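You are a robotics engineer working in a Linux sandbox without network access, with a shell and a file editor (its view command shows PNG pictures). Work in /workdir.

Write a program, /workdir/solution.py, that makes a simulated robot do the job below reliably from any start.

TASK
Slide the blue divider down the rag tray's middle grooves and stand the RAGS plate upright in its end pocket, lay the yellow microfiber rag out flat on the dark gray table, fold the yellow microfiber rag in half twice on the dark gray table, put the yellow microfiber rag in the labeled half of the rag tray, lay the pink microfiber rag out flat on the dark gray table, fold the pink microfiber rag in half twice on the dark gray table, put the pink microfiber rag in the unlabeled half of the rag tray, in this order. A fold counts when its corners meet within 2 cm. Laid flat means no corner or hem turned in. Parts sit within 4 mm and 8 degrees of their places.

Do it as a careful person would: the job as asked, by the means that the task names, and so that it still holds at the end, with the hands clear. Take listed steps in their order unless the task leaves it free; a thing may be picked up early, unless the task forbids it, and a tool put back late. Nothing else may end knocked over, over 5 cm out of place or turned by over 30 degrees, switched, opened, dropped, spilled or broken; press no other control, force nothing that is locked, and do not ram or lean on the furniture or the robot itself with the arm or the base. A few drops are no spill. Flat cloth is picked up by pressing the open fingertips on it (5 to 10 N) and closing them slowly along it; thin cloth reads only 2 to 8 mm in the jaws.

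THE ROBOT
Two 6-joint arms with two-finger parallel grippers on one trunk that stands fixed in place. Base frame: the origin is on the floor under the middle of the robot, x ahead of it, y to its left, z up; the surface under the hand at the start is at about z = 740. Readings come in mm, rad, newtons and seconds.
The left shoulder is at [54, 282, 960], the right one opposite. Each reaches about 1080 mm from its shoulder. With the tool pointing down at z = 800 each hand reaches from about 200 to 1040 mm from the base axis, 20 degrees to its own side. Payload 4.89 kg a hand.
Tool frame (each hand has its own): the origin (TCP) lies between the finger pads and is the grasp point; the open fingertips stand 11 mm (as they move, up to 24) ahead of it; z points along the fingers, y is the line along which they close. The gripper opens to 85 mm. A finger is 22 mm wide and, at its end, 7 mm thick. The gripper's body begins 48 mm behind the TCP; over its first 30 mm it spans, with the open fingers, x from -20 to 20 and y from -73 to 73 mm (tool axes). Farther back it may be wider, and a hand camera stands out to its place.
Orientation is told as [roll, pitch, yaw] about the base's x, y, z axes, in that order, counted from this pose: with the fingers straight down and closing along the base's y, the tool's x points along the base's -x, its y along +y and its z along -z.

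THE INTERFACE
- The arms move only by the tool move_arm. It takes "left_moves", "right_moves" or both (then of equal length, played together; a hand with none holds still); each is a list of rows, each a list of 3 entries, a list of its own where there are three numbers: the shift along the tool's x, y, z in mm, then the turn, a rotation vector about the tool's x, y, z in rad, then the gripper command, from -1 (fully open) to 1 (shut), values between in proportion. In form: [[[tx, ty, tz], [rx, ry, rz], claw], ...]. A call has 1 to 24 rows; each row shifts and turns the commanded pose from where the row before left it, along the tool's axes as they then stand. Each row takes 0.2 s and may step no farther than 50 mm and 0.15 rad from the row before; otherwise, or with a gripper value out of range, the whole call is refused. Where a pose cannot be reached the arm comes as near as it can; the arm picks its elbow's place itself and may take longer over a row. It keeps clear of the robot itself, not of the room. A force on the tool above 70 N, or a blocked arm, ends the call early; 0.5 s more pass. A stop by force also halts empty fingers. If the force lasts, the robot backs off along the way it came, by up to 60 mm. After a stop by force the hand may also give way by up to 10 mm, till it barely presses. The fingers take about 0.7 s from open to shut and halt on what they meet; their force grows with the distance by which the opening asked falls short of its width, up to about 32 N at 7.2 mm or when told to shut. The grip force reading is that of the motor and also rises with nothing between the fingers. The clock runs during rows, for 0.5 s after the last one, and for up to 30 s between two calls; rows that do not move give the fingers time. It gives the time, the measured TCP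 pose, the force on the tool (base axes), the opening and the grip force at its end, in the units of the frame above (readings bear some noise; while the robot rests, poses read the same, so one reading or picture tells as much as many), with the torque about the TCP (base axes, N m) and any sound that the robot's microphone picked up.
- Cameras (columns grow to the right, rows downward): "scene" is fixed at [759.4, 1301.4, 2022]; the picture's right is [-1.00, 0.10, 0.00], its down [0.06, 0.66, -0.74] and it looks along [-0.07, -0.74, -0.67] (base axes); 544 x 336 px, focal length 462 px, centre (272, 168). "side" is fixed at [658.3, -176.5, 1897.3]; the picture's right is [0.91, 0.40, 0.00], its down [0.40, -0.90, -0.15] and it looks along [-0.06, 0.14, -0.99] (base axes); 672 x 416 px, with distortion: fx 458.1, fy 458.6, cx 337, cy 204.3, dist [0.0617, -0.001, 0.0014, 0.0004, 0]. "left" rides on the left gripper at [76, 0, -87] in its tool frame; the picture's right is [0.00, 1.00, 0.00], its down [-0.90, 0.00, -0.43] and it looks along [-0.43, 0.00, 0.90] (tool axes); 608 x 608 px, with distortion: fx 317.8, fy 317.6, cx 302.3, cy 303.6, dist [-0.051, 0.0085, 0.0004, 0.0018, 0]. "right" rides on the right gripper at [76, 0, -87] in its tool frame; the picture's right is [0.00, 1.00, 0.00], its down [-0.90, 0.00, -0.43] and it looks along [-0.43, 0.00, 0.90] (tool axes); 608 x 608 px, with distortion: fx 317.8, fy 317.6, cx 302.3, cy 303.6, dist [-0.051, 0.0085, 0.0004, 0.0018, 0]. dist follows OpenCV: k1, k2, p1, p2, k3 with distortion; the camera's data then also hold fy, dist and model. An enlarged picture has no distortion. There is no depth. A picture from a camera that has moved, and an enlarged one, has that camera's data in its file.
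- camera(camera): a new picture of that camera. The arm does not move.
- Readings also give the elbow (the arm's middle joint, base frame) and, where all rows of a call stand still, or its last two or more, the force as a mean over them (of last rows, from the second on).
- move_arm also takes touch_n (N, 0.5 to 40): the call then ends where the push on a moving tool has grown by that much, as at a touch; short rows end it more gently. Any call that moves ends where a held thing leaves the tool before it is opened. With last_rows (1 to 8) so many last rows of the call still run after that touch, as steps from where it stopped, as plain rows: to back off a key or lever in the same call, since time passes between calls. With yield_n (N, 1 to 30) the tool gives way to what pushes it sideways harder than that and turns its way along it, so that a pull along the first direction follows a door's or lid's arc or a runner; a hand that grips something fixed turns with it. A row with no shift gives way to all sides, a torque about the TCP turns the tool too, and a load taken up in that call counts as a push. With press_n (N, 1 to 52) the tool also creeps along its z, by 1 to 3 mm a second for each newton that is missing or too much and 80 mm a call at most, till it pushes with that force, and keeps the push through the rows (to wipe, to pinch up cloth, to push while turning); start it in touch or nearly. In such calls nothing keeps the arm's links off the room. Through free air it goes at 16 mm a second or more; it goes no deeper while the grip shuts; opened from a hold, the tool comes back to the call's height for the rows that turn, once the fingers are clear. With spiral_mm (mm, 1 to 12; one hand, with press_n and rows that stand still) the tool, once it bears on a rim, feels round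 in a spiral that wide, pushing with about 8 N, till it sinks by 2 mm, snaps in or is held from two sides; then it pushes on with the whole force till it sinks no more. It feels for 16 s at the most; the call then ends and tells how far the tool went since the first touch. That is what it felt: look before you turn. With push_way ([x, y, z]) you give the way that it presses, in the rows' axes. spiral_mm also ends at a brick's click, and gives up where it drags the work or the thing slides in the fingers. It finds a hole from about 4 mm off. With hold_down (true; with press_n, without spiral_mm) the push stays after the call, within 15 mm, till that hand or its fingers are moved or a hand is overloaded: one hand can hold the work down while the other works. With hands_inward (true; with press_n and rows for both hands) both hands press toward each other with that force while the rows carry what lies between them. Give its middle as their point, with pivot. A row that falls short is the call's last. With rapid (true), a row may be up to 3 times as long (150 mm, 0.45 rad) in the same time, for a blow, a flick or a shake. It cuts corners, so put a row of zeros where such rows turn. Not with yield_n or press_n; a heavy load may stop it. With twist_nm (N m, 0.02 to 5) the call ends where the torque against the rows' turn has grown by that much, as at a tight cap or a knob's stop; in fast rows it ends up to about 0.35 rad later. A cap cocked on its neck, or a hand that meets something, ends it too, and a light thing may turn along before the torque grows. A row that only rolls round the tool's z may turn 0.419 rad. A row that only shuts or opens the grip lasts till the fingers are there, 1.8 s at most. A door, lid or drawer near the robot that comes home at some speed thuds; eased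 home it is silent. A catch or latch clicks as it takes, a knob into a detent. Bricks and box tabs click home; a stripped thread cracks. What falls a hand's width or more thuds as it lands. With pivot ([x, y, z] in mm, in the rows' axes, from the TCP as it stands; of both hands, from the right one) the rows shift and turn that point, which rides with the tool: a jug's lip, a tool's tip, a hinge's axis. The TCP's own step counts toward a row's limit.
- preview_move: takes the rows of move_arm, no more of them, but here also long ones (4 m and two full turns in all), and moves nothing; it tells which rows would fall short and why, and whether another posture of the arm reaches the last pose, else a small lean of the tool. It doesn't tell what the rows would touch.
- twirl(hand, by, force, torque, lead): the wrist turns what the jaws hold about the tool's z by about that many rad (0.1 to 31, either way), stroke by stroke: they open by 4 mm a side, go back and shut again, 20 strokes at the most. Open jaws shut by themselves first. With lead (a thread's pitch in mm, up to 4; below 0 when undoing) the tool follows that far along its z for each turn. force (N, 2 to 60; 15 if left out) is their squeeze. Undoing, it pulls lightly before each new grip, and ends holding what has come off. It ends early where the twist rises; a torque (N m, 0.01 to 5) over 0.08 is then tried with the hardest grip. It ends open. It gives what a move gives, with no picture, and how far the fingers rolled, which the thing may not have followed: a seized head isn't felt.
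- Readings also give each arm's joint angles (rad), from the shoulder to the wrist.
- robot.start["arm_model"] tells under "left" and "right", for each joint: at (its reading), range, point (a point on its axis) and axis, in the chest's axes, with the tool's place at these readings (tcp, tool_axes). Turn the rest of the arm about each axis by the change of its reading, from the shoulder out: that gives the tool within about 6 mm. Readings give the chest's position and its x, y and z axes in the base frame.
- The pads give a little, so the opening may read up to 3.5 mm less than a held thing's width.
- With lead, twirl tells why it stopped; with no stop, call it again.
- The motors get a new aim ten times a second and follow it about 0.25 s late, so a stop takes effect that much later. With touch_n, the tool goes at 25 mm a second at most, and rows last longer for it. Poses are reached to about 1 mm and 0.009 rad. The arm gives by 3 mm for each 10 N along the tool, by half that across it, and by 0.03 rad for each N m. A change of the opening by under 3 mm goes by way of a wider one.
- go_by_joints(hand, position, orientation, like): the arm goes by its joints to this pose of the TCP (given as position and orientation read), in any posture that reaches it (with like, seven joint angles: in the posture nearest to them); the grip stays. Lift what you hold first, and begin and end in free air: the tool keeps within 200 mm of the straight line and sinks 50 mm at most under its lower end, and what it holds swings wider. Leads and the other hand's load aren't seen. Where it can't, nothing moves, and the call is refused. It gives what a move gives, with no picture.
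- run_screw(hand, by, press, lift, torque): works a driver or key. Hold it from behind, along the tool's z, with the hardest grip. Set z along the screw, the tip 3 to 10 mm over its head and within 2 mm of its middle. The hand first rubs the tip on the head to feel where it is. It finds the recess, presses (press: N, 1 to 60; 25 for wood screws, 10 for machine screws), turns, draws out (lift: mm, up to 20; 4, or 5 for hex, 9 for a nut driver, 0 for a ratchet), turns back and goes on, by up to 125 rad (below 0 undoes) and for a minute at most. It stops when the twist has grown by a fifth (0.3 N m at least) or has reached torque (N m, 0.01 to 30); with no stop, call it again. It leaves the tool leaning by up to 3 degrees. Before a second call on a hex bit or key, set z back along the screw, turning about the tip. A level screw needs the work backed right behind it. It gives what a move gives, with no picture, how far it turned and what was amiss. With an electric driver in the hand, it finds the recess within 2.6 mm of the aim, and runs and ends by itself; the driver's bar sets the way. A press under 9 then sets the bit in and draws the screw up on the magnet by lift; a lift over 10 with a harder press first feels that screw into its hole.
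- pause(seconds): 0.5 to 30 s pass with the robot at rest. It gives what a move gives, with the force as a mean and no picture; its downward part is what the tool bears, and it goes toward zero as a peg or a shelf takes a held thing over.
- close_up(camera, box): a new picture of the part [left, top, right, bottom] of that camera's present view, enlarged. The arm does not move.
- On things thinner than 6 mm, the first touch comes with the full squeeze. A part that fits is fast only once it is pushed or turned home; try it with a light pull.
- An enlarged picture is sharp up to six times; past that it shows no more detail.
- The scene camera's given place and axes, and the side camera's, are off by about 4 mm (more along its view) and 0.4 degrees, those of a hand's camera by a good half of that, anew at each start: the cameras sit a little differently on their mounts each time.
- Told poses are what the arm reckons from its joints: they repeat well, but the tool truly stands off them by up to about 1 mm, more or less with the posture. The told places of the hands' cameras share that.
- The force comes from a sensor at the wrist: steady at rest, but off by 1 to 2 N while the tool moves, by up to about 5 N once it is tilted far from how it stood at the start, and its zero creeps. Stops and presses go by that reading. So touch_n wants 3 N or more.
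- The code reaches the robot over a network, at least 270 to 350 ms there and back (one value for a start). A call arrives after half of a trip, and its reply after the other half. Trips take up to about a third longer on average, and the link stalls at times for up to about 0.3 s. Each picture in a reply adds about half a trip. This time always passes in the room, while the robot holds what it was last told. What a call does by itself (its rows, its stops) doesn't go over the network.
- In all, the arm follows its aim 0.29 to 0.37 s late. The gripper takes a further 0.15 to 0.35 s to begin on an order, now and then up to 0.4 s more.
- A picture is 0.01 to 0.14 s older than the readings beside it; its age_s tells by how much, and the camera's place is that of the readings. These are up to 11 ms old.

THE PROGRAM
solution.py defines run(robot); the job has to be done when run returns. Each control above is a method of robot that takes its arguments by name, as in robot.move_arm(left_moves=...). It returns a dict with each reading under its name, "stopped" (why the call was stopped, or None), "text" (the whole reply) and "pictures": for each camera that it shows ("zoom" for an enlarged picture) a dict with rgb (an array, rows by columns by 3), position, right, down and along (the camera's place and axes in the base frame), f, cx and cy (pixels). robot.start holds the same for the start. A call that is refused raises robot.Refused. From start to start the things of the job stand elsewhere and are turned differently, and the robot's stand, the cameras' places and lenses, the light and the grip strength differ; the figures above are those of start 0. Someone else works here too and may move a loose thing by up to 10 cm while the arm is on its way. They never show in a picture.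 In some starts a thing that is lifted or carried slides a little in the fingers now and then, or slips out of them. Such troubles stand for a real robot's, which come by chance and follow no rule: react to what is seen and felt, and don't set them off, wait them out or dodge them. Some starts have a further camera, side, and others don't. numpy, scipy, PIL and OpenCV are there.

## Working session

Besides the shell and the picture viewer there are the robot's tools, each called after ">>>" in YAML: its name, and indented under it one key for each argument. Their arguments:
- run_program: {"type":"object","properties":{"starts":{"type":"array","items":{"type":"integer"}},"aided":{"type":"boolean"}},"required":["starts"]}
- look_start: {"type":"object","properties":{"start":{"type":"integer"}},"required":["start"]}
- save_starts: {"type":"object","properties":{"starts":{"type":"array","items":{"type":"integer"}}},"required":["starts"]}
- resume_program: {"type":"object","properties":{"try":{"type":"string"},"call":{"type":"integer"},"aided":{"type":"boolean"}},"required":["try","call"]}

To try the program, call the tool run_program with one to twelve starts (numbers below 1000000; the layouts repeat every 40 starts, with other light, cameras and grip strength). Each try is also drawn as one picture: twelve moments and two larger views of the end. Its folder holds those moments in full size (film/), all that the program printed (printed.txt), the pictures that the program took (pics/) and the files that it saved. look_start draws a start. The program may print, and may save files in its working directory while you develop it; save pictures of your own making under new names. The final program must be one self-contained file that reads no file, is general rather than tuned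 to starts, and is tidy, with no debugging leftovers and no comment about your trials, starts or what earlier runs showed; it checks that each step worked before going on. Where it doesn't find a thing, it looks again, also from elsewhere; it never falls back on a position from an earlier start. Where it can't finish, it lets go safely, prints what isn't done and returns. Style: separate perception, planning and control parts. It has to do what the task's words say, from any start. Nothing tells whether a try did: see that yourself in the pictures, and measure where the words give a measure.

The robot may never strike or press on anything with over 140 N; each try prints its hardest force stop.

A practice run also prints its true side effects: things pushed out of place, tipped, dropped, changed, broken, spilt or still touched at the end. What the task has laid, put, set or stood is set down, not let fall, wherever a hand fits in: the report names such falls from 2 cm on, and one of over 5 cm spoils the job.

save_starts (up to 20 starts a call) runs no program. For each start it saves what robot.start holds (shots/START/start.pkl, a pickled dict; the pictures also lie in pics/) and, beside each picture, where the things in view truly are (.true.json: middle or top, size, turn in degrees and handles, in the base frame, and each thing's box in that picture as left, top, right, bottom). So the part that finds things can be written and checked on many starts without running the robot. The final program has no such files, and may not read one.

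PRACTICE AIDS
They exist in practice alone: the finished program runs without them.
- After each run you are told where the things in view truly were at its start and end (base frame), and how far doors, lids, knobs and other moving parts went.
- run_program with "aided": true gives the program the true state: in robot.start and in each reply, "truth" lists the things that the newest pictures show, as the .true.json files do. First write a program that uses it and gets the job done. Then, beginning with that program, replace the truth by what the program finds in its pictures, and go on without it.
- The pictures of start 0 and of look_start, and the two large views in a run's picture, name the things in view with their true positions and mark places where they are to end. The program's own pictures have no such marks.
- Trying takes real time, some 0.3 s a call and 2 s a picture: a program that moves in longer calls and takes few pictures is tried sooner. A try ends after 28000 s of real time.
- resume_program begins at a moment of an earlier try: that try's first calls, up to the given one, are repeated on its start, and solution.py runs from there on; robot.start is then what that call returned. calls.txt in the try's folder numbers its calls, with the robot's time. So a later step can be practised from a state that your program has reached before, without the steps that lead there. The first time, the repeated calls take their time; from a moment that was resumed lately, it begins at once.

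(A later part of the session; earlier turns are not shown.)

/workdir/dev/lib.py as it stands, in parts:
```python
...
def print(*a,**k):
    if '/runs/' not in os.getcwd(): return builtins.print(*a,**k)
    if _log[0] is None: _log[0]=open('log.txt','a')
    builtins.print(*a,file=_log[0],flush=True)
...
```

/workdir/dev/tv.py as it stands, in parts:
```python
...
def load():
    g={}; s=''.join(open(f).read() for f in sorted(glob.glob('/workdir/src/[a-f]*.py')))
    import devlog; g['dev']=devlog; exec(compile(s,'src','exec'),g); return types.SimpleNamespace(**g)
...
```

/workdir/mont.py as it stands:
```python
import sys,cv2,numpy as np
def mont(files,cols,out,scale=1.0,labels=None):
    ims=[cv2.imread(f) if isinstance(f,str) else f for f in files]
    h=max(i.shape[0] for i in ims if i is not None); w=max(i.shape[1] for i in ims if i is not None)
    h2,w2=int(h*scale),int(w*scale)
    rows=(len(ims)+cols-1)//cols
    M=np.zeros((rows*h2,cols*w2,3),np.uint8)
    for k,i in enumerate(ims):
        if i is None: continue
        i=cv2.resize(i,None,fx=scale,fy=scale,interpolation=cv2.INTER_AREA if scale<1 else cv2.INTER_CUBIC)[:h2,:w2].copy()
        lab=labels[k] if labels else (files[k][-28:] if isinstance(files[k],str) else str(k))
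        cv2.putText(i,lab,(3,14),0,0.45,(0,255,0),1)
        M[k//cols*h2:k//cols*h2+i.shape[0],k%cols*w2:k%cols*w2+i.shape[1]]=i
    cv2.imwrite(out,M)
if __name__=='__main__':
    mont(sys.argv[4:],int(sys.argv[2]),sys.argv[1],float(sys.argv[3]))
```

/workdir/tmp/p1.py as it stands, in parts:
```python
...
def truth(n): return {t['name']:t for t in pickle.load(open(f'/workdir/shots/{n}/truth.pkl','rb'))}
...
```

```bash
cd /workdir; cat src/e1_arms.py src/e2_scene.py src/f0_part_ctl.py
```

```text
# ---------------------------------------------------------------- control: the arms

def each(things, pick):
    return {h: pick(thing) for h, thing in things.items()}


class Arms:
    """Plays paths of poses on the robot and keeps its newest readings."""

    def __init__(self, robot):
        self.robot = robot
        self.reading = robot.start
        self.fixes = {h: np.zeros(6) for h in HANDS}
        self.loaded = set()
        self.asked = {h: 0.0 if self.width(h) < 12 else min(85.0, self.width(h)) for h in HANDS}

    def width(self, hand):
        return self.reading[hand + "_gripper_width"]

    def force(self, hand):
        return np.array(self.reading[hand + "_ft_force"])

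    def pose(self, hand):
        axes = Rotation.from_euler("xyz", self.reading[hand + "_orientation"]).as_matrix() @ TOOL_DOWN
        point = np.array(self.reading[hand + "_position"], float)
        return unwound(hand, Pose(point, *yaw_and_lean(axes), self.asked[hand]))

    def aim(self, hand):
        """The commanded pose: the measured one, less what the arm gives to a load."""
        pose, force = self.pose(hand), self.force(hand)
        if norm(force) < 4:
            return pose
        return pose.but(point=pose.point - pose.axes @ ([0.15, 0.15, 0.3] * (force @ pose.axes)))

    def aims(self):
        return {h: self.aim(h) for h in HANDS}

    @staticmethod
    def _rows(hands, poses):
        return {h + "_moves": [
            [((b[h].point - a[h].point) @ a[h].axes).tolist(),
             Rotation.from_matrix(a[h].axes.T @ b[h].axes).as_rotvec().tolist(),
             float(np.clip(1 - b[h].opening / 42.5, -1, 1))] for a, b in zip(poses, poses[1:])] for h in hands}

    def move(self, paths, speed=220, **options):
        """Plays the paths. Returns None if they were played to their ends, else what ended them."""
        rapid = {"rapid": True} if speed > 240 else {}
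        starts = self.aims()
        poses = [starts, *steps(starts, paths, speed / 5, 0.33 if rapid else 0.135)]
        for first in range(0, len(poses) - 1, 24):
            part = poses[first:first + 25]
            self.reading = self.robot.move_arm(**self._rows(paths, part), **rapid, **options)
            why = self.reading["stopped"] or "".join(re.findall(r".*out of reach.*", self.reading["text"]))
            row = re.search(r"row (\d+)", why)
            last = part[min(int(row[1]), len(part) - 1)] if row else part[-1]
            self.asked.update({h: last[h].opening for h in paths})
            dev.moved(self, paths, len(part) - 1, why, options)  #dev
            if why:
                return why
        return None

    def look(self, hand, box=None):
        if box is None:
            data = self.robot.camera(camera=hand)["pictures"][hand]
        else:
            data = self.robot.close_up(camera=hand, box=[int(round(b)) for b in box])["pictures"]["zoom"]
        return Picture(data).corrected(self.fixes.get(hand, np.zeros(6)))

    def must(self, paths, **options):
        why = self.move(paths, **options)
        if why:
            raise Trouble(why)

    def rise(self, hands, by):
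        """Lifts empty hands off what they touch."""
        goals = {h: [self.aim(h).raised(by)] for h in hands}
        if "left the tool" in (self.move(goals) or ""):
            self.move(goals)

    def go(self, goals, still=()):
        """Takes the hands to their goals through free air. One with no goal goes to rest, unless it is to be still."""
        starts = self.aims()
        goals = {h: goals.get(h) or rest_pose(h, goals.values()) for h in HANDS if h not in still}
        goals.update({h: goals[h].but(opening=0.0) for h in self.loaded})
        for paths in ways_through_air(starts, goals):
            if passable(starts, paths):
                return self.must(paths, speed=220 if self.loaded else 420)
        raise Trouble("no clear way for the arms")

    def look_from(self, hand, pose):
        self.go({hand: pose})
        return self.look(hand)

    def drag(self, paths, speed, force=6):
        """Sets fingertips on a thing and moves it along with them."""
        self.go({h: aloft(h, path[0].raised(70), TABLE_Z) for h, path in paths.items()})
        self.must(each(paths, lambda p: p[:1]))
        self.must(each(paths, lambda p: [p[0].but(rows=5)]), press_n=force)
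        sunk = {h: self.aim(h).point[2] - path[0].point[2] for h, path in paths.items()}
        self.move({h: [pose.raised(sunk[h]) for pose in path[1:]] for h, path in paths.items()}, speed, press_n=force)

    def rub(self, paths, speed=130, force=6):
        """Drags a thing and lifts the fingertips off it."""
        self.drag(paths, speed, force)
        self.rise(paths, 70)


# ---------------------------------------------------------------- control: looking round

def retried(step, times=3):
    """Runs step(attempt) till it ends without trouble."""
    for attempt in range(times):
        try:
            return step(attempt)
        except Trouble as trouble:
            dev.note('RETRY', step.__name__, trouble); dev.result('RETRY', step.__name__, trouble)  #dev
            if attempt == times - 1:
                raise


class Scene:
    """Finds the things on the table with the hands' cameras and keeps where they were last seen."""

    def __init__(self, arms):
        self.arms = arms
        self.table = self.tray = self.holder = None
        self.spot = self.fold_y = None
        self.dragged = {"holder": np.zeros(2), "tray": np.zeros(2)}

    @property
    def blocks(self):
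        return [self.tray, self.holder, self.table.wall]

    def half_middle(self, labeled):
        return self.tray.world([95 if labeled else -95, 0, 0])[:2]

    def survey(self, attempt):
        """Finds the table, the tray and the holder, and how the cameras truly sit on the hands."""
        arms = self.arms
        arms.go(WIDE_VIEWS[attempt])
        wide = {h: arms.look(h) for h in HANDS}
        front = table_edge(wide["right"], AHEAD, (280, 700), (-300, 0))
        self.table = Table(front, table_edge(wide["left"], LEFT, (400, 850), (front + 20, front + 260)))
        self.tray = self.search_tray([wide["right"]])
        self.calibrate_on_tray()
        self.calibrate_on_edge()
        self.holder = self.search_holder([wide["right"], wide["left"]])

    def pictures(self):
        return (self.arms.look_from(hand, pose) for hand, pose in lookouts(self.table))

    def search(self, feature, size, least, see, taken=(), beside=None):
        """Searches the table for a block till see(block) finds it there from close by."""
        for picture in itertools.chain(taken, self.pictures()):
            block, score = search_block(picture, feature, size, self.table.middle, self.table.half, beside)
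            dev.note('search', size, block.middle, round(score, 2))  #dev
            block = see(block) if score > least else None
            if block:
                return block
        raise Trouble("a thing is not to be found on the table")

    def search_tray(self, taken=()):
        return self.search(brightness, TRAY_SIZE, 0.5, self.see_tray, taken)

    def search_holder(self, taken=()):
        return self.search(woodiness, HOLDER_SIZE, 0.28, self.see_holder, taken, self.tray)

    def see_tray(self, tray):
        picture = self.arms.look_from("right", overhead("right", tray.world([0, 0, 0]), 290, crosswise(tray)))
        found, score = search_block(picture, brightness, TRAY_SIZE, tray.middle, 320)
        return measure_block(picture, brightness, found.facing(tray.angle), 3.5) if score > 0.4 else None

    def see_holder(self, holder):
        """The holder, with the divider at its back. Once the divider is out, it is taken to face as before."""
        for _ in range(3):
            picture = self.arms.look_from("right", overhead("right", holder.world([0, 0, 0]), 190, crosswise(holder)))
            before = holder
            holder, score = search_block(picture, woodiness, HOLDER_SIZE, holder.middle, 240, self.tray)
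            dev.keep('holder'); dev.note('holder', holder.middle, round(np.degrees(holder.angle), 1), round(score, 2), divider_contrast(picture, holder), divider_contrast(picture, holder.reversed()))  #dev
            if score > 0.38 and norm(holder.middle - before.middle) < 30:
                if self.holder:
                    return holder.facing(self.holder.angle)
                holder = max(holder, holder.reversed(), key=lambda block: divider_contrast(picture, block))
                return holder if divider_contrast(picture, holder) > 20 else None
        return None

    def find_tray(self):
        tray = self.see_tray(self.tray) or self.search_tray()
        self.tray = tray.facing(self.tray.angle)
        return self.tray

    def find_holder(self):
        self.holder = self.see_holder(self.holder) or self.search_holder()
        return self.holder

    def drag(self, name, by):
        """Drags the tray or the holder over the table and keeps count of how far it has come."""
        find = self.find_tray if name == "tray" else self.find_holder
        block = find()
        self.arms.rub({"right": shift_path(block, block.shifted(by))}, 60, 12)
        self.dragged[name] = self.dragged[name] + find().middle - block.middle

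    def put_back(self, _attempt):
        """Takes what has been drawn nearer back to where it stood."""
        for name in self.dragged:
            if norm(self.dragged[name]) > 25:
                self.drag(name, -self.dragged[name])
                dev.result('back', name, self.dragged[name])  #dev
            if norm(self.dragged[name]) > 25:
                raise Trouble(f"the {name} is not back in its place")

    def calibrate_on_tray(self):
        """Views of the tray from opposite sides tell the right camera's fix and the end that has the pocket."""
        arms, tray = self.arms, self.tray
        arms.fixes["right"] = np.zeros(6)
        views = ((0, 200, 0), (135, 260, 0), (-135, 260, np.pi), (0, 200, np.pi))
        pictures = [arms.look_from("right", overhead("right", tray.world([along, 0, 0]), distance, crosswise(tray) + flip))
                    for along, distance, flip in views]
        found = camera_fix(pictures, tray)
        if found is None:
            raise Trouble("the views of the tray disagree")
        fix, tray = found
        dev.note('fix', fix[:3], np.degrees(fix[3:]) * 10)  #dev
        arms.fixes["right"] = fix
        ends = [(pocket_contrast(picture.corrected(fix), block), block)
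                for picture, block in zip(pictures[1:], (tray, tray.reversed()))]
        dev.note('pocket', [round(float(e[0]), 2) for e in ends])  #dev
        self.tray = max(ends, key=lambda end: end[0])[1]

    def calibrate_on_edge(self):
        """The right camera measures the table's front edge, and the left one is set to see it there too."""
        arms, front = self.arms, self.table.front
        arms.fixes["left"] = np.zeros(6)
        arms.go({h: viewpoint(h, at_height([front + 100, y], TABLE_Z), distance)
                 for h, y, distance in (("left", 200, 305), ("right", -90, 200))})
        pictures = {h: arms.look(h) for h in HANDS}
        edges = {h: table_edge(pictures[h], AHEAD, (front - 25, front + 25), (-60, 140)) for h in HANDS}
        arms.fixes["left"][:3] = pictures["left"].axes[:, 0] * (edges["right"] - edges["left"])
        self.table = self.table._replace(front=edges["right"])
        dev.note('edge', round(front, 1), {h: round(e, 1) for h, e in edges.items()}, round(self.table.left))  #dev

    def choose_work_places(self):
        self.spot, self.fold_y = work_places(self.table, self.blocks)

    def find_rag(self, colour):
        """The middle of the rag, wherever it lies on the table."""
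        for hand, pose in sorted(lookouts(self.table), key=lambda lookout: lookout[0]):
            outline = rag_outline(self.arms.look_from(hand, pose), colour, self.table.middle, self.table.half + 30, 2.0)
            if outline is not None:
                return (outline.min(0) + outline.max(0)) / 2
        raise Trouble(f"the {colour} rag is not on the table")


# ---------------------------------------------------------------- control: the flat parts

CARRY_Z = 885.0
NUDGES = ((0, 0), (0, 0), (0.8, 0), (-0.8, 0), (0, 0.7), (0, -0.7))


class PartWork:
    """The right hand's work of taking a part from the holder to its place on the tray."""

    def __init__(self, arms, scene, part):
        self.arms, self.scene, self.part = arms, scene, part
        self.flip = self.offset = 0.0

    def draw_nearer(self):
        """Shifts the tray and the holder, if the upright hand doesn't reach the part's places in them."""
        scene, part = self.scene, self.part
        for _ in range(4):
            tray, holder = scene.tray, scene.holder
            for_tray = reach_shift(grip_pose(part, part.seated(tray)).raised(50), tray, [holder], scene.table)
            for_holder = reach_shift(grip_pose(part, part.standing(holder)).raised(30), holder, [tray], scene.table)
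            dev.note('nearer', for_tray, for_holder)  #dev
            if for_tray is not None:
                scene.drag("tray", for_tray)
            elif for_holder is not None:
                scene.drag("holder", for_holder)
            else:
                return
        raise Trouble("the tray or the holder stays out of reach")

    def holds(self):
        return "right" in self.arms.loaded and self.arms.width("right") > 1

    def grasp(self, expected):
        """Measures the upright part where it is expected, grips it and lifts it. False if it isn't there."""
        arms, part = self.arms, self.part
        flip, self.flip = plan_flips(part, expected, part.seated(self.scene.tray))
        over = expected.world([0, 0, expected.size[2]]) - at_height(direction(expected.angle + flip) * (part.length - 70) / 2, 0)
        picture = arms.look_from("right", overhead("right", over, 110, expected.angle + flip))
        standing = measure_block(picture, part.feature, expected)
        dev.keep('see_' + part.name); dev.note('standing', standing and (standing.middle, round(np.degrees(standing.angle), 2), standing.middle - expected.middle))  #dev
        if standing is None:
            return False
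        grip = grip_pose(part, standing, flip)
        arms.must({"right": [aloft("right", grip.but(opening=26), grip.point[2] + part.grip + 12)]})
        arms.must({"right": [grip.but(opening=26, rows=2)]})
        arms.must({"right": [grip.but(opening=10), grip.but(rows=2)]})
        if abs(arms.width("right") - part.thickness) > 2.5:
            self.let_go()
            return False
        arms.loaded.add("right")
        self.offset = (grip.point - arms.pose("right").point) @ grip.axes[:, 0]
        arms.look("right"); dev.keep('gripped'); dev.note('offset', round(self.offset, 2))  #dev
        arms.must({"right": [grip.raised(28).but(rows=4), aloft("right", grip, CARRY_Z)]}, speed=150)
        return True

    def take_from_holder(self):
        for _ in range(3):
            self.draw_nearer()
            if self.grasp(self.part.standing(self.scene.holder)):
                return True
            self.scene.find_holder()
        return False

    def lower(self, start, goal):
        """Lowers the part slowly till it touches. Returns by how much it stays above the goal."""
        self.arms.must({"right": [start]})
        self.arms.move({"right": [goal.but(rows=int(norm(goal.point - start.point) / 1.8))]}, touch_n=3.5)
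        if not self.holds():
            raise Trouble(f"the {self.part.name} has slipped out of the fingers")
        now = self.arms.pose("right"); dev.note('  ended', ((now.point - goal.point) @ goal.axes * 10).round(), round(wrap(now.yaw - goal.yaw) * 1e3), now.lean * 1e3, self.arms.reading['right_moment'])  #dev
        return self.arms.pose("right").point[2] - goal.point[2]

    def insert(self, seat):
        """Lowers the part into its place. False if it catches on the way."""
        start = seat.raised(64 + PART_HEIGHT - self.part.seat_top)
        if self.part is PLATE:
            over, dipped, righting = corner_first(seat)
            if self.lower(over, dipped) > 2:
                return False
            self.arms.must({"right": righting})
            self.arms.look("right"); dev.keep('righted'); dev.result('righted', self.arms.force("right"))  #dev
            start = righting[-1].but()
        short = self.lower(start, seat.raised(-6)) - 6
        dev.result(self.part.name, 'short', round(short, 1))  #dev
        return short < 16

    def let_go(self):
        """The fingers first open by so little that the part settles between them."""
        pose = self.arms.aim("right")
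        self.arms.loaded.clear()
        loose = pose.but(opening=self.part.thickness + 3.5)
        self.arms.move({"right": [loose, loose.but(rows=5), pose.but(opening=24, rows=4)]})
        self.arms.rise(["right"], 50)

    def stand_in_tray(self):
        """Stands the part on its edge on the tray's floor and lets go. Returns it as it stands."""
        part = self.part
        self.scene.find_tray()
        tray = self.scene.tray
        standing = part.upright(tray.world([0 if part is DIVIDER else 95, 0, 0]), tray.angle, 3 + PART_HEIGHT)
        pose = grip_pose(part, standing, plan_flips(part, standing, standing)[0])
        self.arms.go({"right": aloft("right", pose, CARRY_Z)})
        self.lower(pose.raised(40), pose.raised(-6))
        self.let_go()
        return standing

    def aim(self):
        """Holds the part over its place and measures the tray. Returns the pose in which the part is seated."""
        arms, scene, part = self.arms, self.scene, self.part
        for _ in range(4):
            seated = part.seated(scene.tray)
            inward = -direction(scene.tray.angle) * (0 if part is DIVIDER else 18)
            picture = arms.look_from("right", aloft("right", grip_pose(part, seated, self.flip), CARRY_Z, inward))
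            tray = measure_block(picture, brightness, scene.tray)
            dev.keep('hover'); dev.note('tray', tray and (tray.middle - scene.tray.middle, round(np.degrees(tray.angle - scene.tray.angle), 2)))  #dev
            if tray and norm(part.seated(tray).middle - seated.middle) < 6:
                scene.tray = tray
                seat = grip_pose(part, part.seated(tray), self.flip)
                return seat.but(point=seat.point - seat.axes[:, 0] * self.offset)
            scene.find_tray()
        raise Trouble("the tray can't be measured")

    def is_seated(self):
        """Seen from the side, against the tray's white floor, the top edge tells both place and height."""
        scene, part = self.scene, self.part
        seated = part.seated(scene.tray)
        views = [viewpoint("right", seated.world([0, 0, seated.size[2]]), 110, scene.tray.angle + np.pi + slew)
                 for slew in (0, 0.3, -0.3)]
        picture = self.arms.look_from("right", max(views, key=lambda pose: within_reach("right", pose)))
        scene.tray = measure_block(picture, brightness, scene.tray) or scene.tray
        seated = part.seated(scene.tray)
        seen = measure_block(picture, part.feature, seated)
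        dev.keep('seated'); dev.result(part.name, 'seen', seen and (turned(seen.middle - seated.middle, -seated.angle), round(np.degrees(seen.angle - seated.angle), 1)))  #dev
        return seen is not None and norm(seen.middle - seated.middle) < 2.5 and abs(seen.angle - seated.angle) < 0.05

    def install(self, attempt):
        """One try; a later one begins with the part in the hand, or wherever it has got to."""
        arms, part = self.arms, self.part
        if self.holds():
            if not self.grasp(self.stand_in_tray()):
                raise Trouble(f"the {part.name} has fallen over")
        else:
            arms.loaded.clear()
            if not self.take_from_holder():
                raise Trouble(f"the {part.name} is not in its holder")
        seat = self.aim()
        nudge = NUDGES[attempt % len(NUDGES)]
        if not self.insert(seat.but(point=seat.point + seat.axes[:, :2] @ nudge)):
            arms.look("right"); dev.keep('stuck')  #dev
            arms.must({"right": [aloft("right", seat, CARRY_Z)]}, speed=100)
            raise Trouble(f"the {part.name} catches on an edge")
        self.let_go()
        if not self.is_seated():
            raise Trouble(f"the {part.name} doesn't sit in its place")

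    def fit(self):
        try:
            retried(self.install, len(NUDGES))
        finally:
            if self.holds():
                self.stand_in_tray()
```

```bash
cd /workdir; cat dev/devlog.py; cat dev/res.sh; cat tmp/t_c.py; cat tmp/ed.py
```

```text
import os,re,time,pickle,cv2,sys,numpy as np
n=int((re.findall(r'start(\d+)',os.getcwd()) or [0])[0]); live='runs/' in os.getcwd()
var=n//40; opt={}; seen={}; truth={}; _f=[None]; count=[0]; robot=None
np.set_printoptions(precision=1,suppress=True,linewidth=200)
def note(*a):
    if _f[0] is None: _f[0]=open('log.txt','a') if 'runs' in os.getcwd() else sys.stdout
    print(*a,file=_f[0],flush=True)
def moved(arms,paths,rows,why,options):
    r=arms.reading; f=sys._getframe(2)
    while f.f_code.co_name in('move','must','go','rise'): f=f.f_back
    ex=[l for l in r['text'].split('\n') if not re.match(r'(left_|right_|chest|clock|left joints|right joints|stops so far|hardest press)',l)]
    note(f"[{r['clock']:.1f} #{robot.calls}] {f.f_code.co_name}:{f.f_lineno} n={rows}",*options,*[f"{h[0]} {np.round(r[h+'_position']).astype(int).tolist()} F{r[h+'_ft_force']} w{r[h+'_gripper_width']}" for h in paths],*[e[:170] for e in ex])
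class Spy:
    def __init__(s,r):
        global robot
        s.r=r; s.start=r.start; s.Refused=r.Refused; s.calls=0; robot=s; truth.update({t['name']:t for t in r.start.get('truth',[])})
    def __getattr__(s,k):
        def call(**kw):
            s.calls+=1; out=getattr(s.r,k)(**kw); truth.update({t['name']:t for t in out.get('truth',[])})
            if out.get('pictures'): s.pic=list(out['pictures'].values())[0]
            return out
        return call
def keep(name,colour=None):
    if not live: return
    count[0]+=1; nm=f'{count[0]:02d}_{name}'
    pickle.dump((robot.pic,dict(truth)),open(nm+'.pkl','wb')); cv2.imwrite(nm+'.jpg',robot.pic['rgb'][...,::-1])
    t=truth.get(f'{colour} microfiber rag')
    if t:
        oc=seen[name]=np.array(t['own_corners']); d=np.linalg.norm(oc[:,None]-oc[None],axis=-1)
        note('TOP',n,nm,t['lies_open'],int(t['top_z']),str(oc.astype(int).tolist()).replace(' ',''),'sides',[int(d[i,i-1]) for i in range(4)],'max',int(d.max()))
    else: note('TOP',n,nm)
def snap(arms,name,colour='yellow',hands=('left','right')):
    p=np.mean([arms.pose(h).point for h in hands],0); P=arms.look.__func__.__globals__['Picture']
    sc=P((robot.start if 'scene' in robot.start.get('pictures',{}) else scene_start())['pictures']['scene']); arms.look('scene',sc.box_round([p+d for d in([0,0,30],[0,0,-170],[120,0,0],[-120,0,0],[0,140,-80],[0,-140,-80])])); keep(name,colour)
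def layout(): return {t['name']:t for t in pickle.load(open(f'/workdir/shots/{n%40}/truth.pkl','rb'))}
def ticket(name='/workdir/tmp/ticket'):
    import fcntl
    with open(name,'r+') as f:
        fcntl.flock(f,fcntl.LOCK_EX); k=int(f.read() or 0); f.seek(0); f.write(str(k+1)); f.truncate()
    return k
def scene_start(): return pickle.load(open(f'/workdir/shots/{n%40}/start.pkl','rb'))
def corners(colour='yellow'): return np.array(truth[f'{colour} microfiber rag']['own_corners'])
def result(*a):
    if live:
        with open('../../tmp/results.txt','a') as f: print(os.path.basename(os.getcwd()),*a,file=f)

def cached(run,name):
    import glob
    return pickle.load(open(glob.glob(f'/workdir/runs/{run}/*_{name}.pkl')[0],'rb'))
def spread(c): return int(np.linalg.norm(c[:,None]-c[None],axis=-1).max())
def rel(c): return str((c-c.mean(0)).round().astype(int).tolist()).replace(' ','')

def caller(): return sys._getframe(2).f_code.co_name.replace('_','')[:10]

def pairs(c):
    c=c.astype(float); d=lambda i,j:np.linalg.norm((c[i]-c[j])[:2]); i=min((1,2,3),key=lambda j:d(0,j)); out=[]
    for a,b in sorted([(0,i),tuple(k for k in (1,2,3) if k!=i)],key=lambda p:c[p[0],1]):
        a,b=(a,b) if c[a,2]>c[b,2] else (b,a); out.append((c[a]-c[b]).astype(int).tolist())
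    return str(out).replace(' ','')
def stack(c):
    c=c[np.argsort(c[:,2])]; return str((c[1:]-c[0]).astype(int).tolist()).replace(' ','')+f' xy{spread(c[:,:2])}/{spread(c)}'
def has(W): return f'{W.colour} microfiber rag' in truth
def flat(W): result(W.colour[0].upper(),'flat',(corners(W.colour)[:,2]-740).astype(int) if has(W) else '',int(W.arms.reading['clock']))
def folded(W,layers):
    if has(W): result(f'F{layers}',(pairs if layers==1 else stack)(corners(W.colour)),W.loose or '')
def stowed(W,reach,off): result('TRAY',stack(corners(W.colour)).split()[-1] if has(W) else '',int(reach),off.round())
def laid(W): result('laid',stack(corners(W.colour)).split()[-1] if has(W) else '')
#!/bin/bash
sort -s -k1,1 /workdir/tmp/results.txt | sed 's/^[0-9]*_start//; s/np.float64//g; s/array//g' | awk '{k=$1; $1=""; if(k!=p){printf "\n%s:",k; p=k}; printf "%s;",$0}' | cut -c1-${1:-600}; echo


def setup(robot):
    arms = Arms(robot); scene = Scene(arms); T = dev.truth
    sys_ = __import__('sys'); sys_.path.insert(0, '/workdir/tmp')
    import pickle
    T = {t['name']: t for t in pickle.load(open(f'/workdir/shots/{dev.n % 40}/truth.pkl', 'rb'))}
    tab = np.array(T['dark gray table']['top']); scene.table = Table(tab[0] - 300, tab[1] + 615)
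    lab, unl = (np.array(T[k + ' half of the rag tray']['top'][:2]) for k in ('labeled', 'unlabeled'))
    a = np.radians(T['rag tray']['yaw'] + 90); a = a if direction(a) @ (lab - unl) > 0 else a + np.pi
    scene.tray = Block(np.array(T['rag tray']['centre'][:2]) - 4.5 * direction(a), a, TRAY_SIZE)
    dv, pl = (np.array(T[k]['centre'][:2]) for k in ('tray divider', 'label plate')); a = np.radians(T['tray divider']['yaw'])
    scene.holder = Block((dv + pl) / 2, a, HOLDER_SIZE); scene.choose_work_places()
    scene.find_rag = lambda colour: scene.spot
    return arms, scene


def run(robot):
    robot = dev.Spy(robot)
    arms, scene = setup(robot)
    W = ClothWork(arms, scene, "yellow")
    def show(name):
        v = W.view(); c = dev.corners(); print(name, c.astype(int).tolist(), v.missing(v.frame()).round(), v.is_flat()); return v
    v = show("before")
    f = v.frame(); corner = f[3]; inward = unit(f.mean(0) - corner)
    pose = slanting_view("left", at_height(corner + inward * 30, TABLE_Z), unit(-LEFT * 0.3 + AHEAD * 0.1 + LEFT * 1.3))
    arms.look_from("right", slanting_view("right", at_height(corner + AHEAD * 35, TABLE_Z), LEFT)); dev.keep("side")
    yaw = both_ways(inward)[0]
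    for low in (2.6,):
        path = [standing_at("left", corner + inward * at, yaw, 0).raised(h - 6) for at, h in ((60, 60), (60, low), (-10, low), (-10, 60))]
        arms.go({"left": path[0]}); arms.must({"left": path[1:]}, speed=60)
        show(f"brush {low}")
    path = [standing_at("left", corner + inward * at, yaw, 0).raised(h - 6) for at, h in ((50, 60), (50, 4), (13, 4))]
    arms.go({"left": path[0]}); arms.must({"left": path[1:]}, speed=60)
    arms.move({"left": [path[-1].but(rows=8)]}, press_n=10); print(arms.force("left"), arms.pose("left").tips)
    arms.rise(["left"], 50)
    show("press")
    arms.look_from("right", slanting_view("right", at_height(corner + AHEAD * 35, TABLE_Z), LEFT)); dev.keep("side")
    v = W.view()
    W.slide(v.centroid, scene.spot, -np.pi / 2, LEFT)
    show("turned")
def sub(f,a,b):
    s=open(f).read(); assert a in s,(f,a); open(f,'w').write(s.replace(a,b,1))
def between(f,a,b,new):
    s=open(f).read(); i=s.index(a); j=s.index(b,i) if b else len(s); open(f,'w').write(s[:i]+new+s[j:])
```

```bash
cd /workdir; cat src/c_kin.py; cat dev/jm.py; cat tmp/p3.py tmp/p4.py
```

```text
# ---------------------------------------------------------------- planning: the arms

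ARM_BASE = {"left": np.array([60.0, 420.0, 960.0]), "right": np.array([60.0, -420.0, 960.0])}
UPPER_ARM, FOREARM = 425.0, 392.0
WRIST_RANGE = 2.98


class Posture(NamedTuple):
    spare_reach: float
    swivel: float
    roll: float
    links: np.ndarray


def posture(hand, pose):
    """The arm's elbow-up posture for a pose, with its wrist, forearm and upper arm as balls (x, y, z, radius)."""
    mirror = np.array([1.0, -SIDE[hand], 1.0])
    axes = pose.axes
    tool_x, tool_z = mirror * axes[:, 0], mirror * axes[:, 2]
    wrist = mirror * (pose.point - ARM_BASE[hand]) - 242 * tool_z
    swivel = heading(wrist) - np.arcsin(min(1.0, 134 / norm(wrist[:2])))
    out = np.array([np.cos(swivel), np.sin(swivel), 0.0])
    inward = np.array([-out[1], out[0], 0.0])
    link = unit(np.cross(tool_z, inward))
    joint = wrist - 100 * link
    span = np.hypot(joint @ out, joint[2])
    bend = np.arccos(np.clip((UPPER_ARM ** 2 + span ** 2 - FOREARM ** 2) / (2 * UPPER_ARM * span), -1, 1))
    rise = np.arctan2(joint[2], joint @ out) + bend
    elbow = UPPER_ARM * (np.cos(rise) * out + np.sin(rise) * UP)
    forearm = np.linspace(joint - 127 * inward, elbow, 5)
    upper_arm = np.linspace(0 * elbow, elbow, 7)[:5] + 138 * inward
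    balls = ARM_BASE[hand] + mirror * np.vstack([wrist, joint, joint - 64 * inward, forearm, upper_arm])
    roll = np.arctan2(-tool_x @ np.cross(tool_z, link), -tool_x @ link)
    return Posture(UPPER_ARM + FOREARM - span, swivel, roll, np.column_stack([balls, np.full(len(balls), 62.0)]))


def hand_balls(pose):
    """The gripper and its camera as balls (x, y, z, radius)."""
    half = pose.opening / 2
    balls = np.array([[0, s * y, z, r] for s in (1, -1) for y, z, r in (
        (half + 3, tip_reach(pose.opening) - 12, 12), (half + 12, -20, 17), (34 + 0.4 * half, -60, 24))]
        + [[0, 0, -100, 44], [0, 0, -150, 48], [0, 0, -195, 50], [76, 0, -95, 34]], float)
    balls[:, :3] = pose.point + balls[:, :3] @ pose.axes.T
    return balls


def clearance(poses):
    """The gap between the two arms."""
    a, b = (np.vstack([hand_balls(poses[h]), posture(h, poses[h]).links]) for h in HANDS)
    return (norm(a[:, None, :3] - b[None, :, :3]) - a[:, None, 3] - b[None, :, 3]).min()


def unwound(hand, pose):
    """The same pose with the yaw that the wrist reaches without passing its stop."""
    arm = posture(hand, pose)
    yaw = SIDE[hand] * (arm.roll - arm.swivel)
    return pose._replace(yaw=yaw + wrap(pose.yaw - yaw))


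def within_reach(hand, pose):
    arm = posture(hand, pose)
    wrist, joint = arm.links[:2, :3]
    cramped = (UPPER_ARM + FOREARM - arm.spare_reach < (160 if joint[2] > 905 else 178)
               or norm(wrist[:2] - ARM_BASE[hand][:2]) < 170)
    on_trunk = arm.links[1:4, 0].min() < 235 and joint[2] < 865
    return arm.spare_reach > 14 and abs(arm.roll) < WRIST_RANGE and not cramped and not on_trunk


def clear_of(blocks, hand, pose):
    balls = np.vstack([hand_balls(pose), posture(hand, pose).links])
    return all((block.distance(balls[:, :3]) > balls[:, 3]).all() for block in blocks)


def reaching(hand, make, sideways=None, most=0.75):
    """make(lean) with the least lean toward the arm's base that brings it in reach.

    With sideways, the wrist leans only along that line."""
    way = unit(ARM_BASE[hand][:2] - make(UPRIGHT).point[:2])
    if sideways is not None:
        way = sideways * np.sign(sideways @ way)
    for amount in np.arange(0, most, 0.05):
        pose = make(way * amount)
        if posture(hand, pose).spare_reach > 20:
            break
    return pose


def steps(starts, paths, length=45.0, angle=0.135):
    """Cuts paths (hand: poses, played together) into rows of at most this length and angle."""
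    now = dict(starts)
    for goals in itertools.zip_longest(*paths.values()):
        goals = {h: now[h].but() if g is None else unwound(h, g) for h, g in zip(paths, goals)}
        count = int(np.ceil(max(
            max(g.rows, norm(g.point - now[h].point) / length,
                np.hypot(g.yaw - now[h].yaw, norm(g.lean - now[h].lean)) / angle)
            for h, g in goals.items())))
        for row in range(1, count + 1):
            yield {**now, **{h: now[h].toward(g, row / count) for h, g in goals.items()}}
        now.update(goals)


def passable(starts, paths, gap=8.0):
    """Whether the arms reach all along these paths and keep clear of each other."""
    if not all(within_reach(h, pose) for h, path in paths.items() for pose in path[1:]):
        return False
    gap = min(gap, clearance(starts) - 1)
    return all(clearance(row) > gap and all(abs(posture(h, row[h]).roll) < WRIST_RANGE + 0.05 for h in paths)
               for row in steps(starts, paths, 60, 0.4))


def untwisted(hand, path):
    """Whether the wrist can follow the path's yaws without a turn the long way round."""
    return np.ptp([unwound(hand, pose).yaw - pose.yaw for pose in path]) < 0.1


def followable(hand, path, blocks=()):
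    return untwisted(hand, path) and all(within_reach(hand, pose) and clear_of(blocks, hand, pose) for pose in path)


TRAVEL_Z = 860.0


def rest_pose(hand, others=()):
    """Where an idle hand waits, well aside of these poses of the other one."""
    aside = max([430.0, *(SIDE[hand] * pose.point[1] + 350 for pose in others)])
    return Pose(np.array([480.0, SIDE[hand] * aside, 1000.0]))


def aloft(hand, pose, z=TRAVEL_Z, shift=UPRIGHT):
    """The pose, shifted and raised to z at least, and leant as far as it takes to stay in reach."""
    moved = pose.but(point=pose.point + at_height(shift, 0)).above(z)
    return reaching(hand, lambda more: moved.but(lean=pose.lean + more))


def ways_through_air(starts, goals):
    """Paths to the goals, the shortest first: straight, with the hands drawn apart to turn, by way of rest."""
    rise = {h: aloft(h, starts[h], np.clip(goals[h].point[2], TRAVEL_Z - 30, TRAVEL_Z)) for h in goals}
    over = {h: aloft(h, goals[h], TRAVEL_Z - 30) for h in goals}
    yield {h: [rise[h], over[h], goals[h]] for h in goals}

    def apart(poses, by):
        left, right = (poses.get(h, starts[h]).point[:2] for h in HANDS)
        return {h: aloft(h, poses[h], shift=unit(left - right) * SIDE[h] * by) for h in goals}

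    for by in (50, 110):
        first, second = apart(rise, by), apart(over, by)
        yield {h: [rise[h], first[h], second[h], over[h], goals[h]] for h in goals}
    first, second = apart(rise, 40), apart(over, 40)
    yield {h: [rise[h], first[h], rest_pose(h).but(opening=goals[h].opening), second[h], goals[h]] for h in goals}
import sys,glob,cv2; sys.path.insert(0,'/workdir')
from mont import mont
cols,scale=int(sys.argv[1]),float(sys.argv[2]); fs=[f for p in sys.argv[3:] for f in sorted(glob.glob('/workdir/runs/'+p+'.jpg'))]
mont([cv2.resize(cv2.imread(f),(608,608)) for f in fs],cols,'/workdir/v/a.png',scale,[f.split('start')[1][:-4] for f in fs])
from p1 import *
def scene(n):
    T=truth(n); tab=np.array(T['dark gray table']['top']); table=L.Table(tab[0]-300,tab[1]+615)
    lab,unl=(np.array(T[k+' half of the rag tray']['top'][:2]) for k in('labeled','unlabeled'))
    a=np.radians(T['rag tray']['yaw']+90); a=a if L.direction(a)@(lab-unl)>0 else a+np.pi
    tray=L.Block(np.array(T['rag tray']['centre'][:2])-4.5*L.direction(a),a,L.TRAY_SIZE)
    dv,pl=(np.array(T[k]['centre'][:2]) for k in('tray divider','label plate')); a=np.radians(T['tray divider']['yaw']); a=a if L.across(L.direction(a))@(pl-dv)>0 else a+np.pi
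    return table,tray,L.Block((dv+pl)/2,a,L.HOLDER_SIZE)
if __name__=='__main__':
  for n in range(20):
    table,tray,holder=scene(n); out=[]
    for p in (L.DIVIDER,L.PLATE):
      try:
        a=L.reach_shift(L.grip_pose(p,p.seated(tray)).raised(50),tray,[holder],table)
        if a is not None: L.shift_path(tray,tray.shifted(a)); tray=tray.shifted(a)
        b=L.reach_shift(L.grip_pose(p,p.standing(holder)).raised(30),holder,[tray],table)
        if b is not None: path=L.shift_path(holder,holder.shifted(b)); holder=holder.shifted(b); out.append(path[0].lean)
        out+=[a,b,np.round(L.plan_flips(p,p.standing(holder),p.seated(tray)))]
      except L.Trouble as e: out.append(str(e))
    print(n,table.front,tray.middle.round(),round(np.degrees(L.wrap(tray.angle))),holder.middle.round(),round(np.degrees(L.wrap(holder.angle))),round(L.gap_between(tray.outline,holder.outline)),*out)
from p3 import *
import json
def pic(f):
    d=json.load(open(f[:-4]+'.json')); d['rgb']=cv2.imread(f)[...,::-1]; return L.Picture(d)
if __name__=='__main__':
    f=sorted(glob.glob('/workdir/runs/039_start2/pics/*right.png'))[2]; print(f); P=pic(f); _,tray,_=scene(2)
    b,s=L.search_block(P,L.brightness,L.TRAY_SIZE,tray.middle,322); print(b.middle-tray.middle,b.angle,tray.angle,s)
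    for r in (9,3):
        e=L.find_edges(P,L.brightness,b,r); print([(k,e.offsets(b)[e.sides==k].round(1)[::4]) for k in range(4)]); b,_=L.fit_edges([e],b)
```

```bash
cd /workdir; grep -n -E "standing|offset|ended|tray |RETRY|lower|TOP" runs/048_start209/log.txt | cut -c1-200 | head -24; cat > tmp/pt.py <<'E'
import sys,glob,pickle,numpy as np
for pat in sys.argv[1:]:
  for f in sorted(glob.glob('/workdir/runs/'+pat+'.pkl')):
    pic,T=pickle.load(open(f,'rb'))
    print(f.split('runs/')[1],[ (k[:5],{a:(np.round(v,1).tolist() if not isinstance(v,(str,dict)) else v) for a,v in T[k].items() if a not in('name','box','handles','size')}) for k in (('tray divider',) if 'D' in __import__('os').environ.get('W','D') else ('label plate',)) if k in T])
E
python3 tmp/pt.py '048_start209/0[2-6]*'; python3 - <<'E'
import pickle,numpy as np
for n in range(20):
    T={t['name']:t for t in pickle.load(open(f'/workdir/shots/{n}/truth.pkl','rb'))}
    print(n,np.round(T['dark gray table']['top'][:2]).tolist(),np.round(T['rag tray']['centre'][:2]).tolist(),round(T['rag tray']['yaw']),np.round(T['tray divider']['centre'][:2]).tolist(),end=' | ')
print(list(T))
E
```

```text
14:TOP 209 01_holder
18:TOP 209 02_see_divider
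19:standing (array([ 738. , -118.5]), np.float64(104.8), array([0.2, 0.4]))
23:TOP 209 03_gripped
24:offset -0.41
27:TOP 209 04_hover
28:tray (array([0.1, 0.2]), np.float64(-0.02))
29:[45.9 #28] lower:1518 n=1 r [670, -462, 858] F[-0.3, -0.4, 0.0] w4.1
30:[49.1 #29] lower:1519 n=24 touch_n r [670, -462, 842] F[0.1, 0.2, 0.1] w4.1 stopped in row 12 (right hand): the force on the tool changed by as much as was asked; the commanded pose now lies on the
31:  ended [  -8.    7. -511.] 4 [-2.6 -3.6] [-0.04, 0.04, 0.02]
32:TOP 209 05_stuck
34:RETRY install the divider catches on an edge
37:[60.8 #35] lower:1518 n=2 r [670, -462, 838] F[0.0, 0.0, 0.1] w4.1
38:[66.4 #36] lower:1519 n=24 touch_n r [670, -463, 798] F[-0.5, 0.3, 1.0] w4.1 stopped in row 24 (right hand): the force on the tool changed by as much as was asked; the commanded pose now lies on th
39:  ended [ -2.  -2. -71.] 4 [-3.3 -1.5] [-0.02, -0.05, 0.01]
43:TOP 209 06_see_divider
44:standing None
45:RETRY install the divider has fallen over
48:TOP 209 07_see_divider
49:standing (array([ 739.3, -122.8]), np.float64(104.83), array([ 1.5, -3.9]))
56:TOP 209 08_holder
60:TOP 209 09_see_divider
61:standing (array([ 739.2, -122.9]), np.float64(104.83), array([ 1.4, -3.9]))
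68:TOP 209 10_holder
048_start209/02_see_divider.pkl [('tray ', {'centre': [738.0, -119.0, 775.0], 'yaw': -75.0, 'tilt': 0, 'foot_top_z': [746.0, 804.0]})]
048_start209/03_gripped.pkl [('tray ', {'centre': [739.0, -119.0, 775.0], 'yaw': -75.0, 'tilt': 0, 'foot_top_z': [746.0, 804.0]})]
048_start209/04_hover.pkl [('tray ', {'centre': [671.0, -463.0, 860.0], 'yaw': -10.0, 'tilt': 0, 'foot_top_z': [831.0, 889.0]})]
048_start209/05_stuck.pkl [('tray ', {'centre': [671.0, -462.0, 817.0], 'yaw': -9.0, 'tilt': 0, 'foot_top_z': [788.0, 846.0]})]
048_start209/06_see_divider.pkl [('tray ', {'centre': [641.0, -457.0, 746.0], 'yaw': 80.0, 'tilt': 90, 'foot_top_z': [744.0, 748.0]})]
0 [700.0, -5.0] [617.0, -273.0] -9 [838.0, 7.0] | 1 [700.0, -105.0] [753.0, -412.0] -83 [877.0, -129.0] | 2 [700.0, -5.0] [715.0, -385.0] -33 [869.0, -21.0] | 3 [800.0, -55.0] [766.0, -413.0] 83 [908.0, -7.0] | 4 [750.0, -5.0] [746.0, -334.0] 108 [850.0, -38.0] | 5 [700.0, -155.0] [577.0, -434.0] -10 [821.0, -219.0] | 6 [850.0, -55.0] [792.0, -442.0] -18 [850.0, -96.0] | 7 [650.0, 45.0] [670.0, -326.0] -56 [763.0, -8.0] | 8 [800.0, -55.0] [769.0, -401.0] -98 [829.0, -33.0] | 9 [650.0, -55.0] [669.0, -468.0] -10 [738.0, -119.0] | 10 [850.0, -105.0] [723.0, -376.0] 5 [957.0, -251.0] | 11 [650.0, -55.0] [617.0, -420.0] 71 [739.0, -38.0] | 12 [700.0, 45.0] [688.0, -290.0] -54 [855.0, 38.0] | 13 [800.0, -105.0] [753.0, -483.0] 58 [886.0, -134.0] | 14 [700.0, -105.0] [717.0, -494.0] -33 [776.0, -115.0] | 15 [750.0, -5.0] [685.0, -339.0] 180 [885.0, -17.0] | 16 [750.0, -105.0] [664.0, -301.0] 10 [913.0, -196.0] | 17 [800.0, -155.0] [833.0, -533.0] 71 [867.0, -131.0] | 18 [750.0, 45.0] [675.0, -332.0] -159 [831.0, 73.0] | 19 [700.0, -55.0] [677.0, -337.0] -62 [796.0, 2.0] | ['rag tray', 'tray divider', 'label plate',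 'yellow microfiber rag', 'dark gray table', 'labeled half of the rag tray', 'pink microfiber rag', 'unlabeled half of the rag tray', 'divider holder']
```

```bash
cd /workdir; ls runs/040_start{83,91,98,124,139}/*drop_*.jpg runs/048_start209/0*.jpg runs/048_start215/1*.jpg runs/048_start217/[01]*.jpg| tr '\n' ' '; python3 dev/jm.py 4 0.5 '040_start83/*drop_*' '040_start91/*drop_*' '040_start98/*drop_*' '040_start124/*drop_*' '040_start139/*drop_*'
```

```text
runs/040_start124/04_drop_wide_divider.jpg runs/040_start124/05_drop_divider.jpg runs/040_start124/06_drop_divider.jpg runs/040_start124/09_drop_wide_plate.jpg runs/040_start124/10_drop_plate.jpg runs/040_start124/11_drop_plate.jpg runs/040_start139/04_drop_wide_divider.jpg runs/040_start139/05_drop_divider.jpg runs/040_start139/06_drop_divider.jpg runs/040_start139/09_drop_wide_plate.jpg runs/040_start139/10_drop_plate.jpg runs/040_start139/11_drop_plate.jpg runs/040_start83/06_drop_wide_divider.jpg runs/040_start83/07_drop_divider.jpg runs/040_start83/08_drop_divider.jpg runs/040_start83/11_drop_wide_plate.jpg runs/040_start83/12_drop_plate.jpg runs/040_start83/13_drop_plate.jpg runs/040_start91/04_drop_wide_divider.jpg runs/040_start91/05_drop_divider.jpg runs/040_start91/06_drop_divider.jpg runs/040_start91/09_drop_wide_plate.jpg runs/040_start91/10_drop_plate.jpg runs/040_start91/11_drop_plate.jpg runs/040_start98/05_drop_wide_divider.jpg runs/040_start98/06_drop_divider.jpg runs/040_start98/07_drop_divider.jpg runs/040_start98/10_drop_wide_plate.jpg runs/040_start98/11_drop_plate.jpg runs/040_start98/12_drop_plate.jpg runs/048_start209/01_holder.jpg runs/048_start209/02_see_divider.jpg runs/048_start209/03_gripped.jpg runs/048_start209/04_hover.jpg runs/048_start209/05_stuck.jpg runs/048_start209/06_see_divider.jpg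 runs/048_start209/07_see_divider.jpg runs/048_start209/08_holder.jpg runs/048_start209/09_see_divider.jpg runs/048_start215/10_see_plate.jpg runs/048_start215/11_holder.jpg runs/048_start215/12_see_plate.jpg runs/048_start215/13_holder.jpg runs/048_start215/14_see_plate.jpg runs/048_start215/15_holder.jpg runs/048_start215/16_see_plate.jpg runs/048_start215/17_holder.jpg runs/048_start215/18_see_plate.jpg runs/048_start215/19_holder.jpg runs/048_start217/01_holder.jpg runs/048_start217/02_see_divider.jpg runs/048_start217/03_gripped.jpg runs/048_start217/04_hover.jpg runs/048_start217/05_seated.jpg runs/048_start217/06_see_plate.jpg runs/048_start217/07_gripped.jpg runs/048_start217/08_hover.jpg runs/048_start217/09_stuck.jpg runs/048_start217/10_see_plate.jpg runs/048_start217/11_gripped.jpg runs/048_start217/12_hover.jpg runs/048_start217/13_righted.jpg runs/048_start217/14_seated.jpg runs/048_start217/15_park_P.jpg runs/048_start217/16_park_P.jpg runs/048_start217/17_layflat_Y.jpg runs/048_start217/18_layflat_Y.jpg runs/048_start217/19_layflat_Y.jpg 
```

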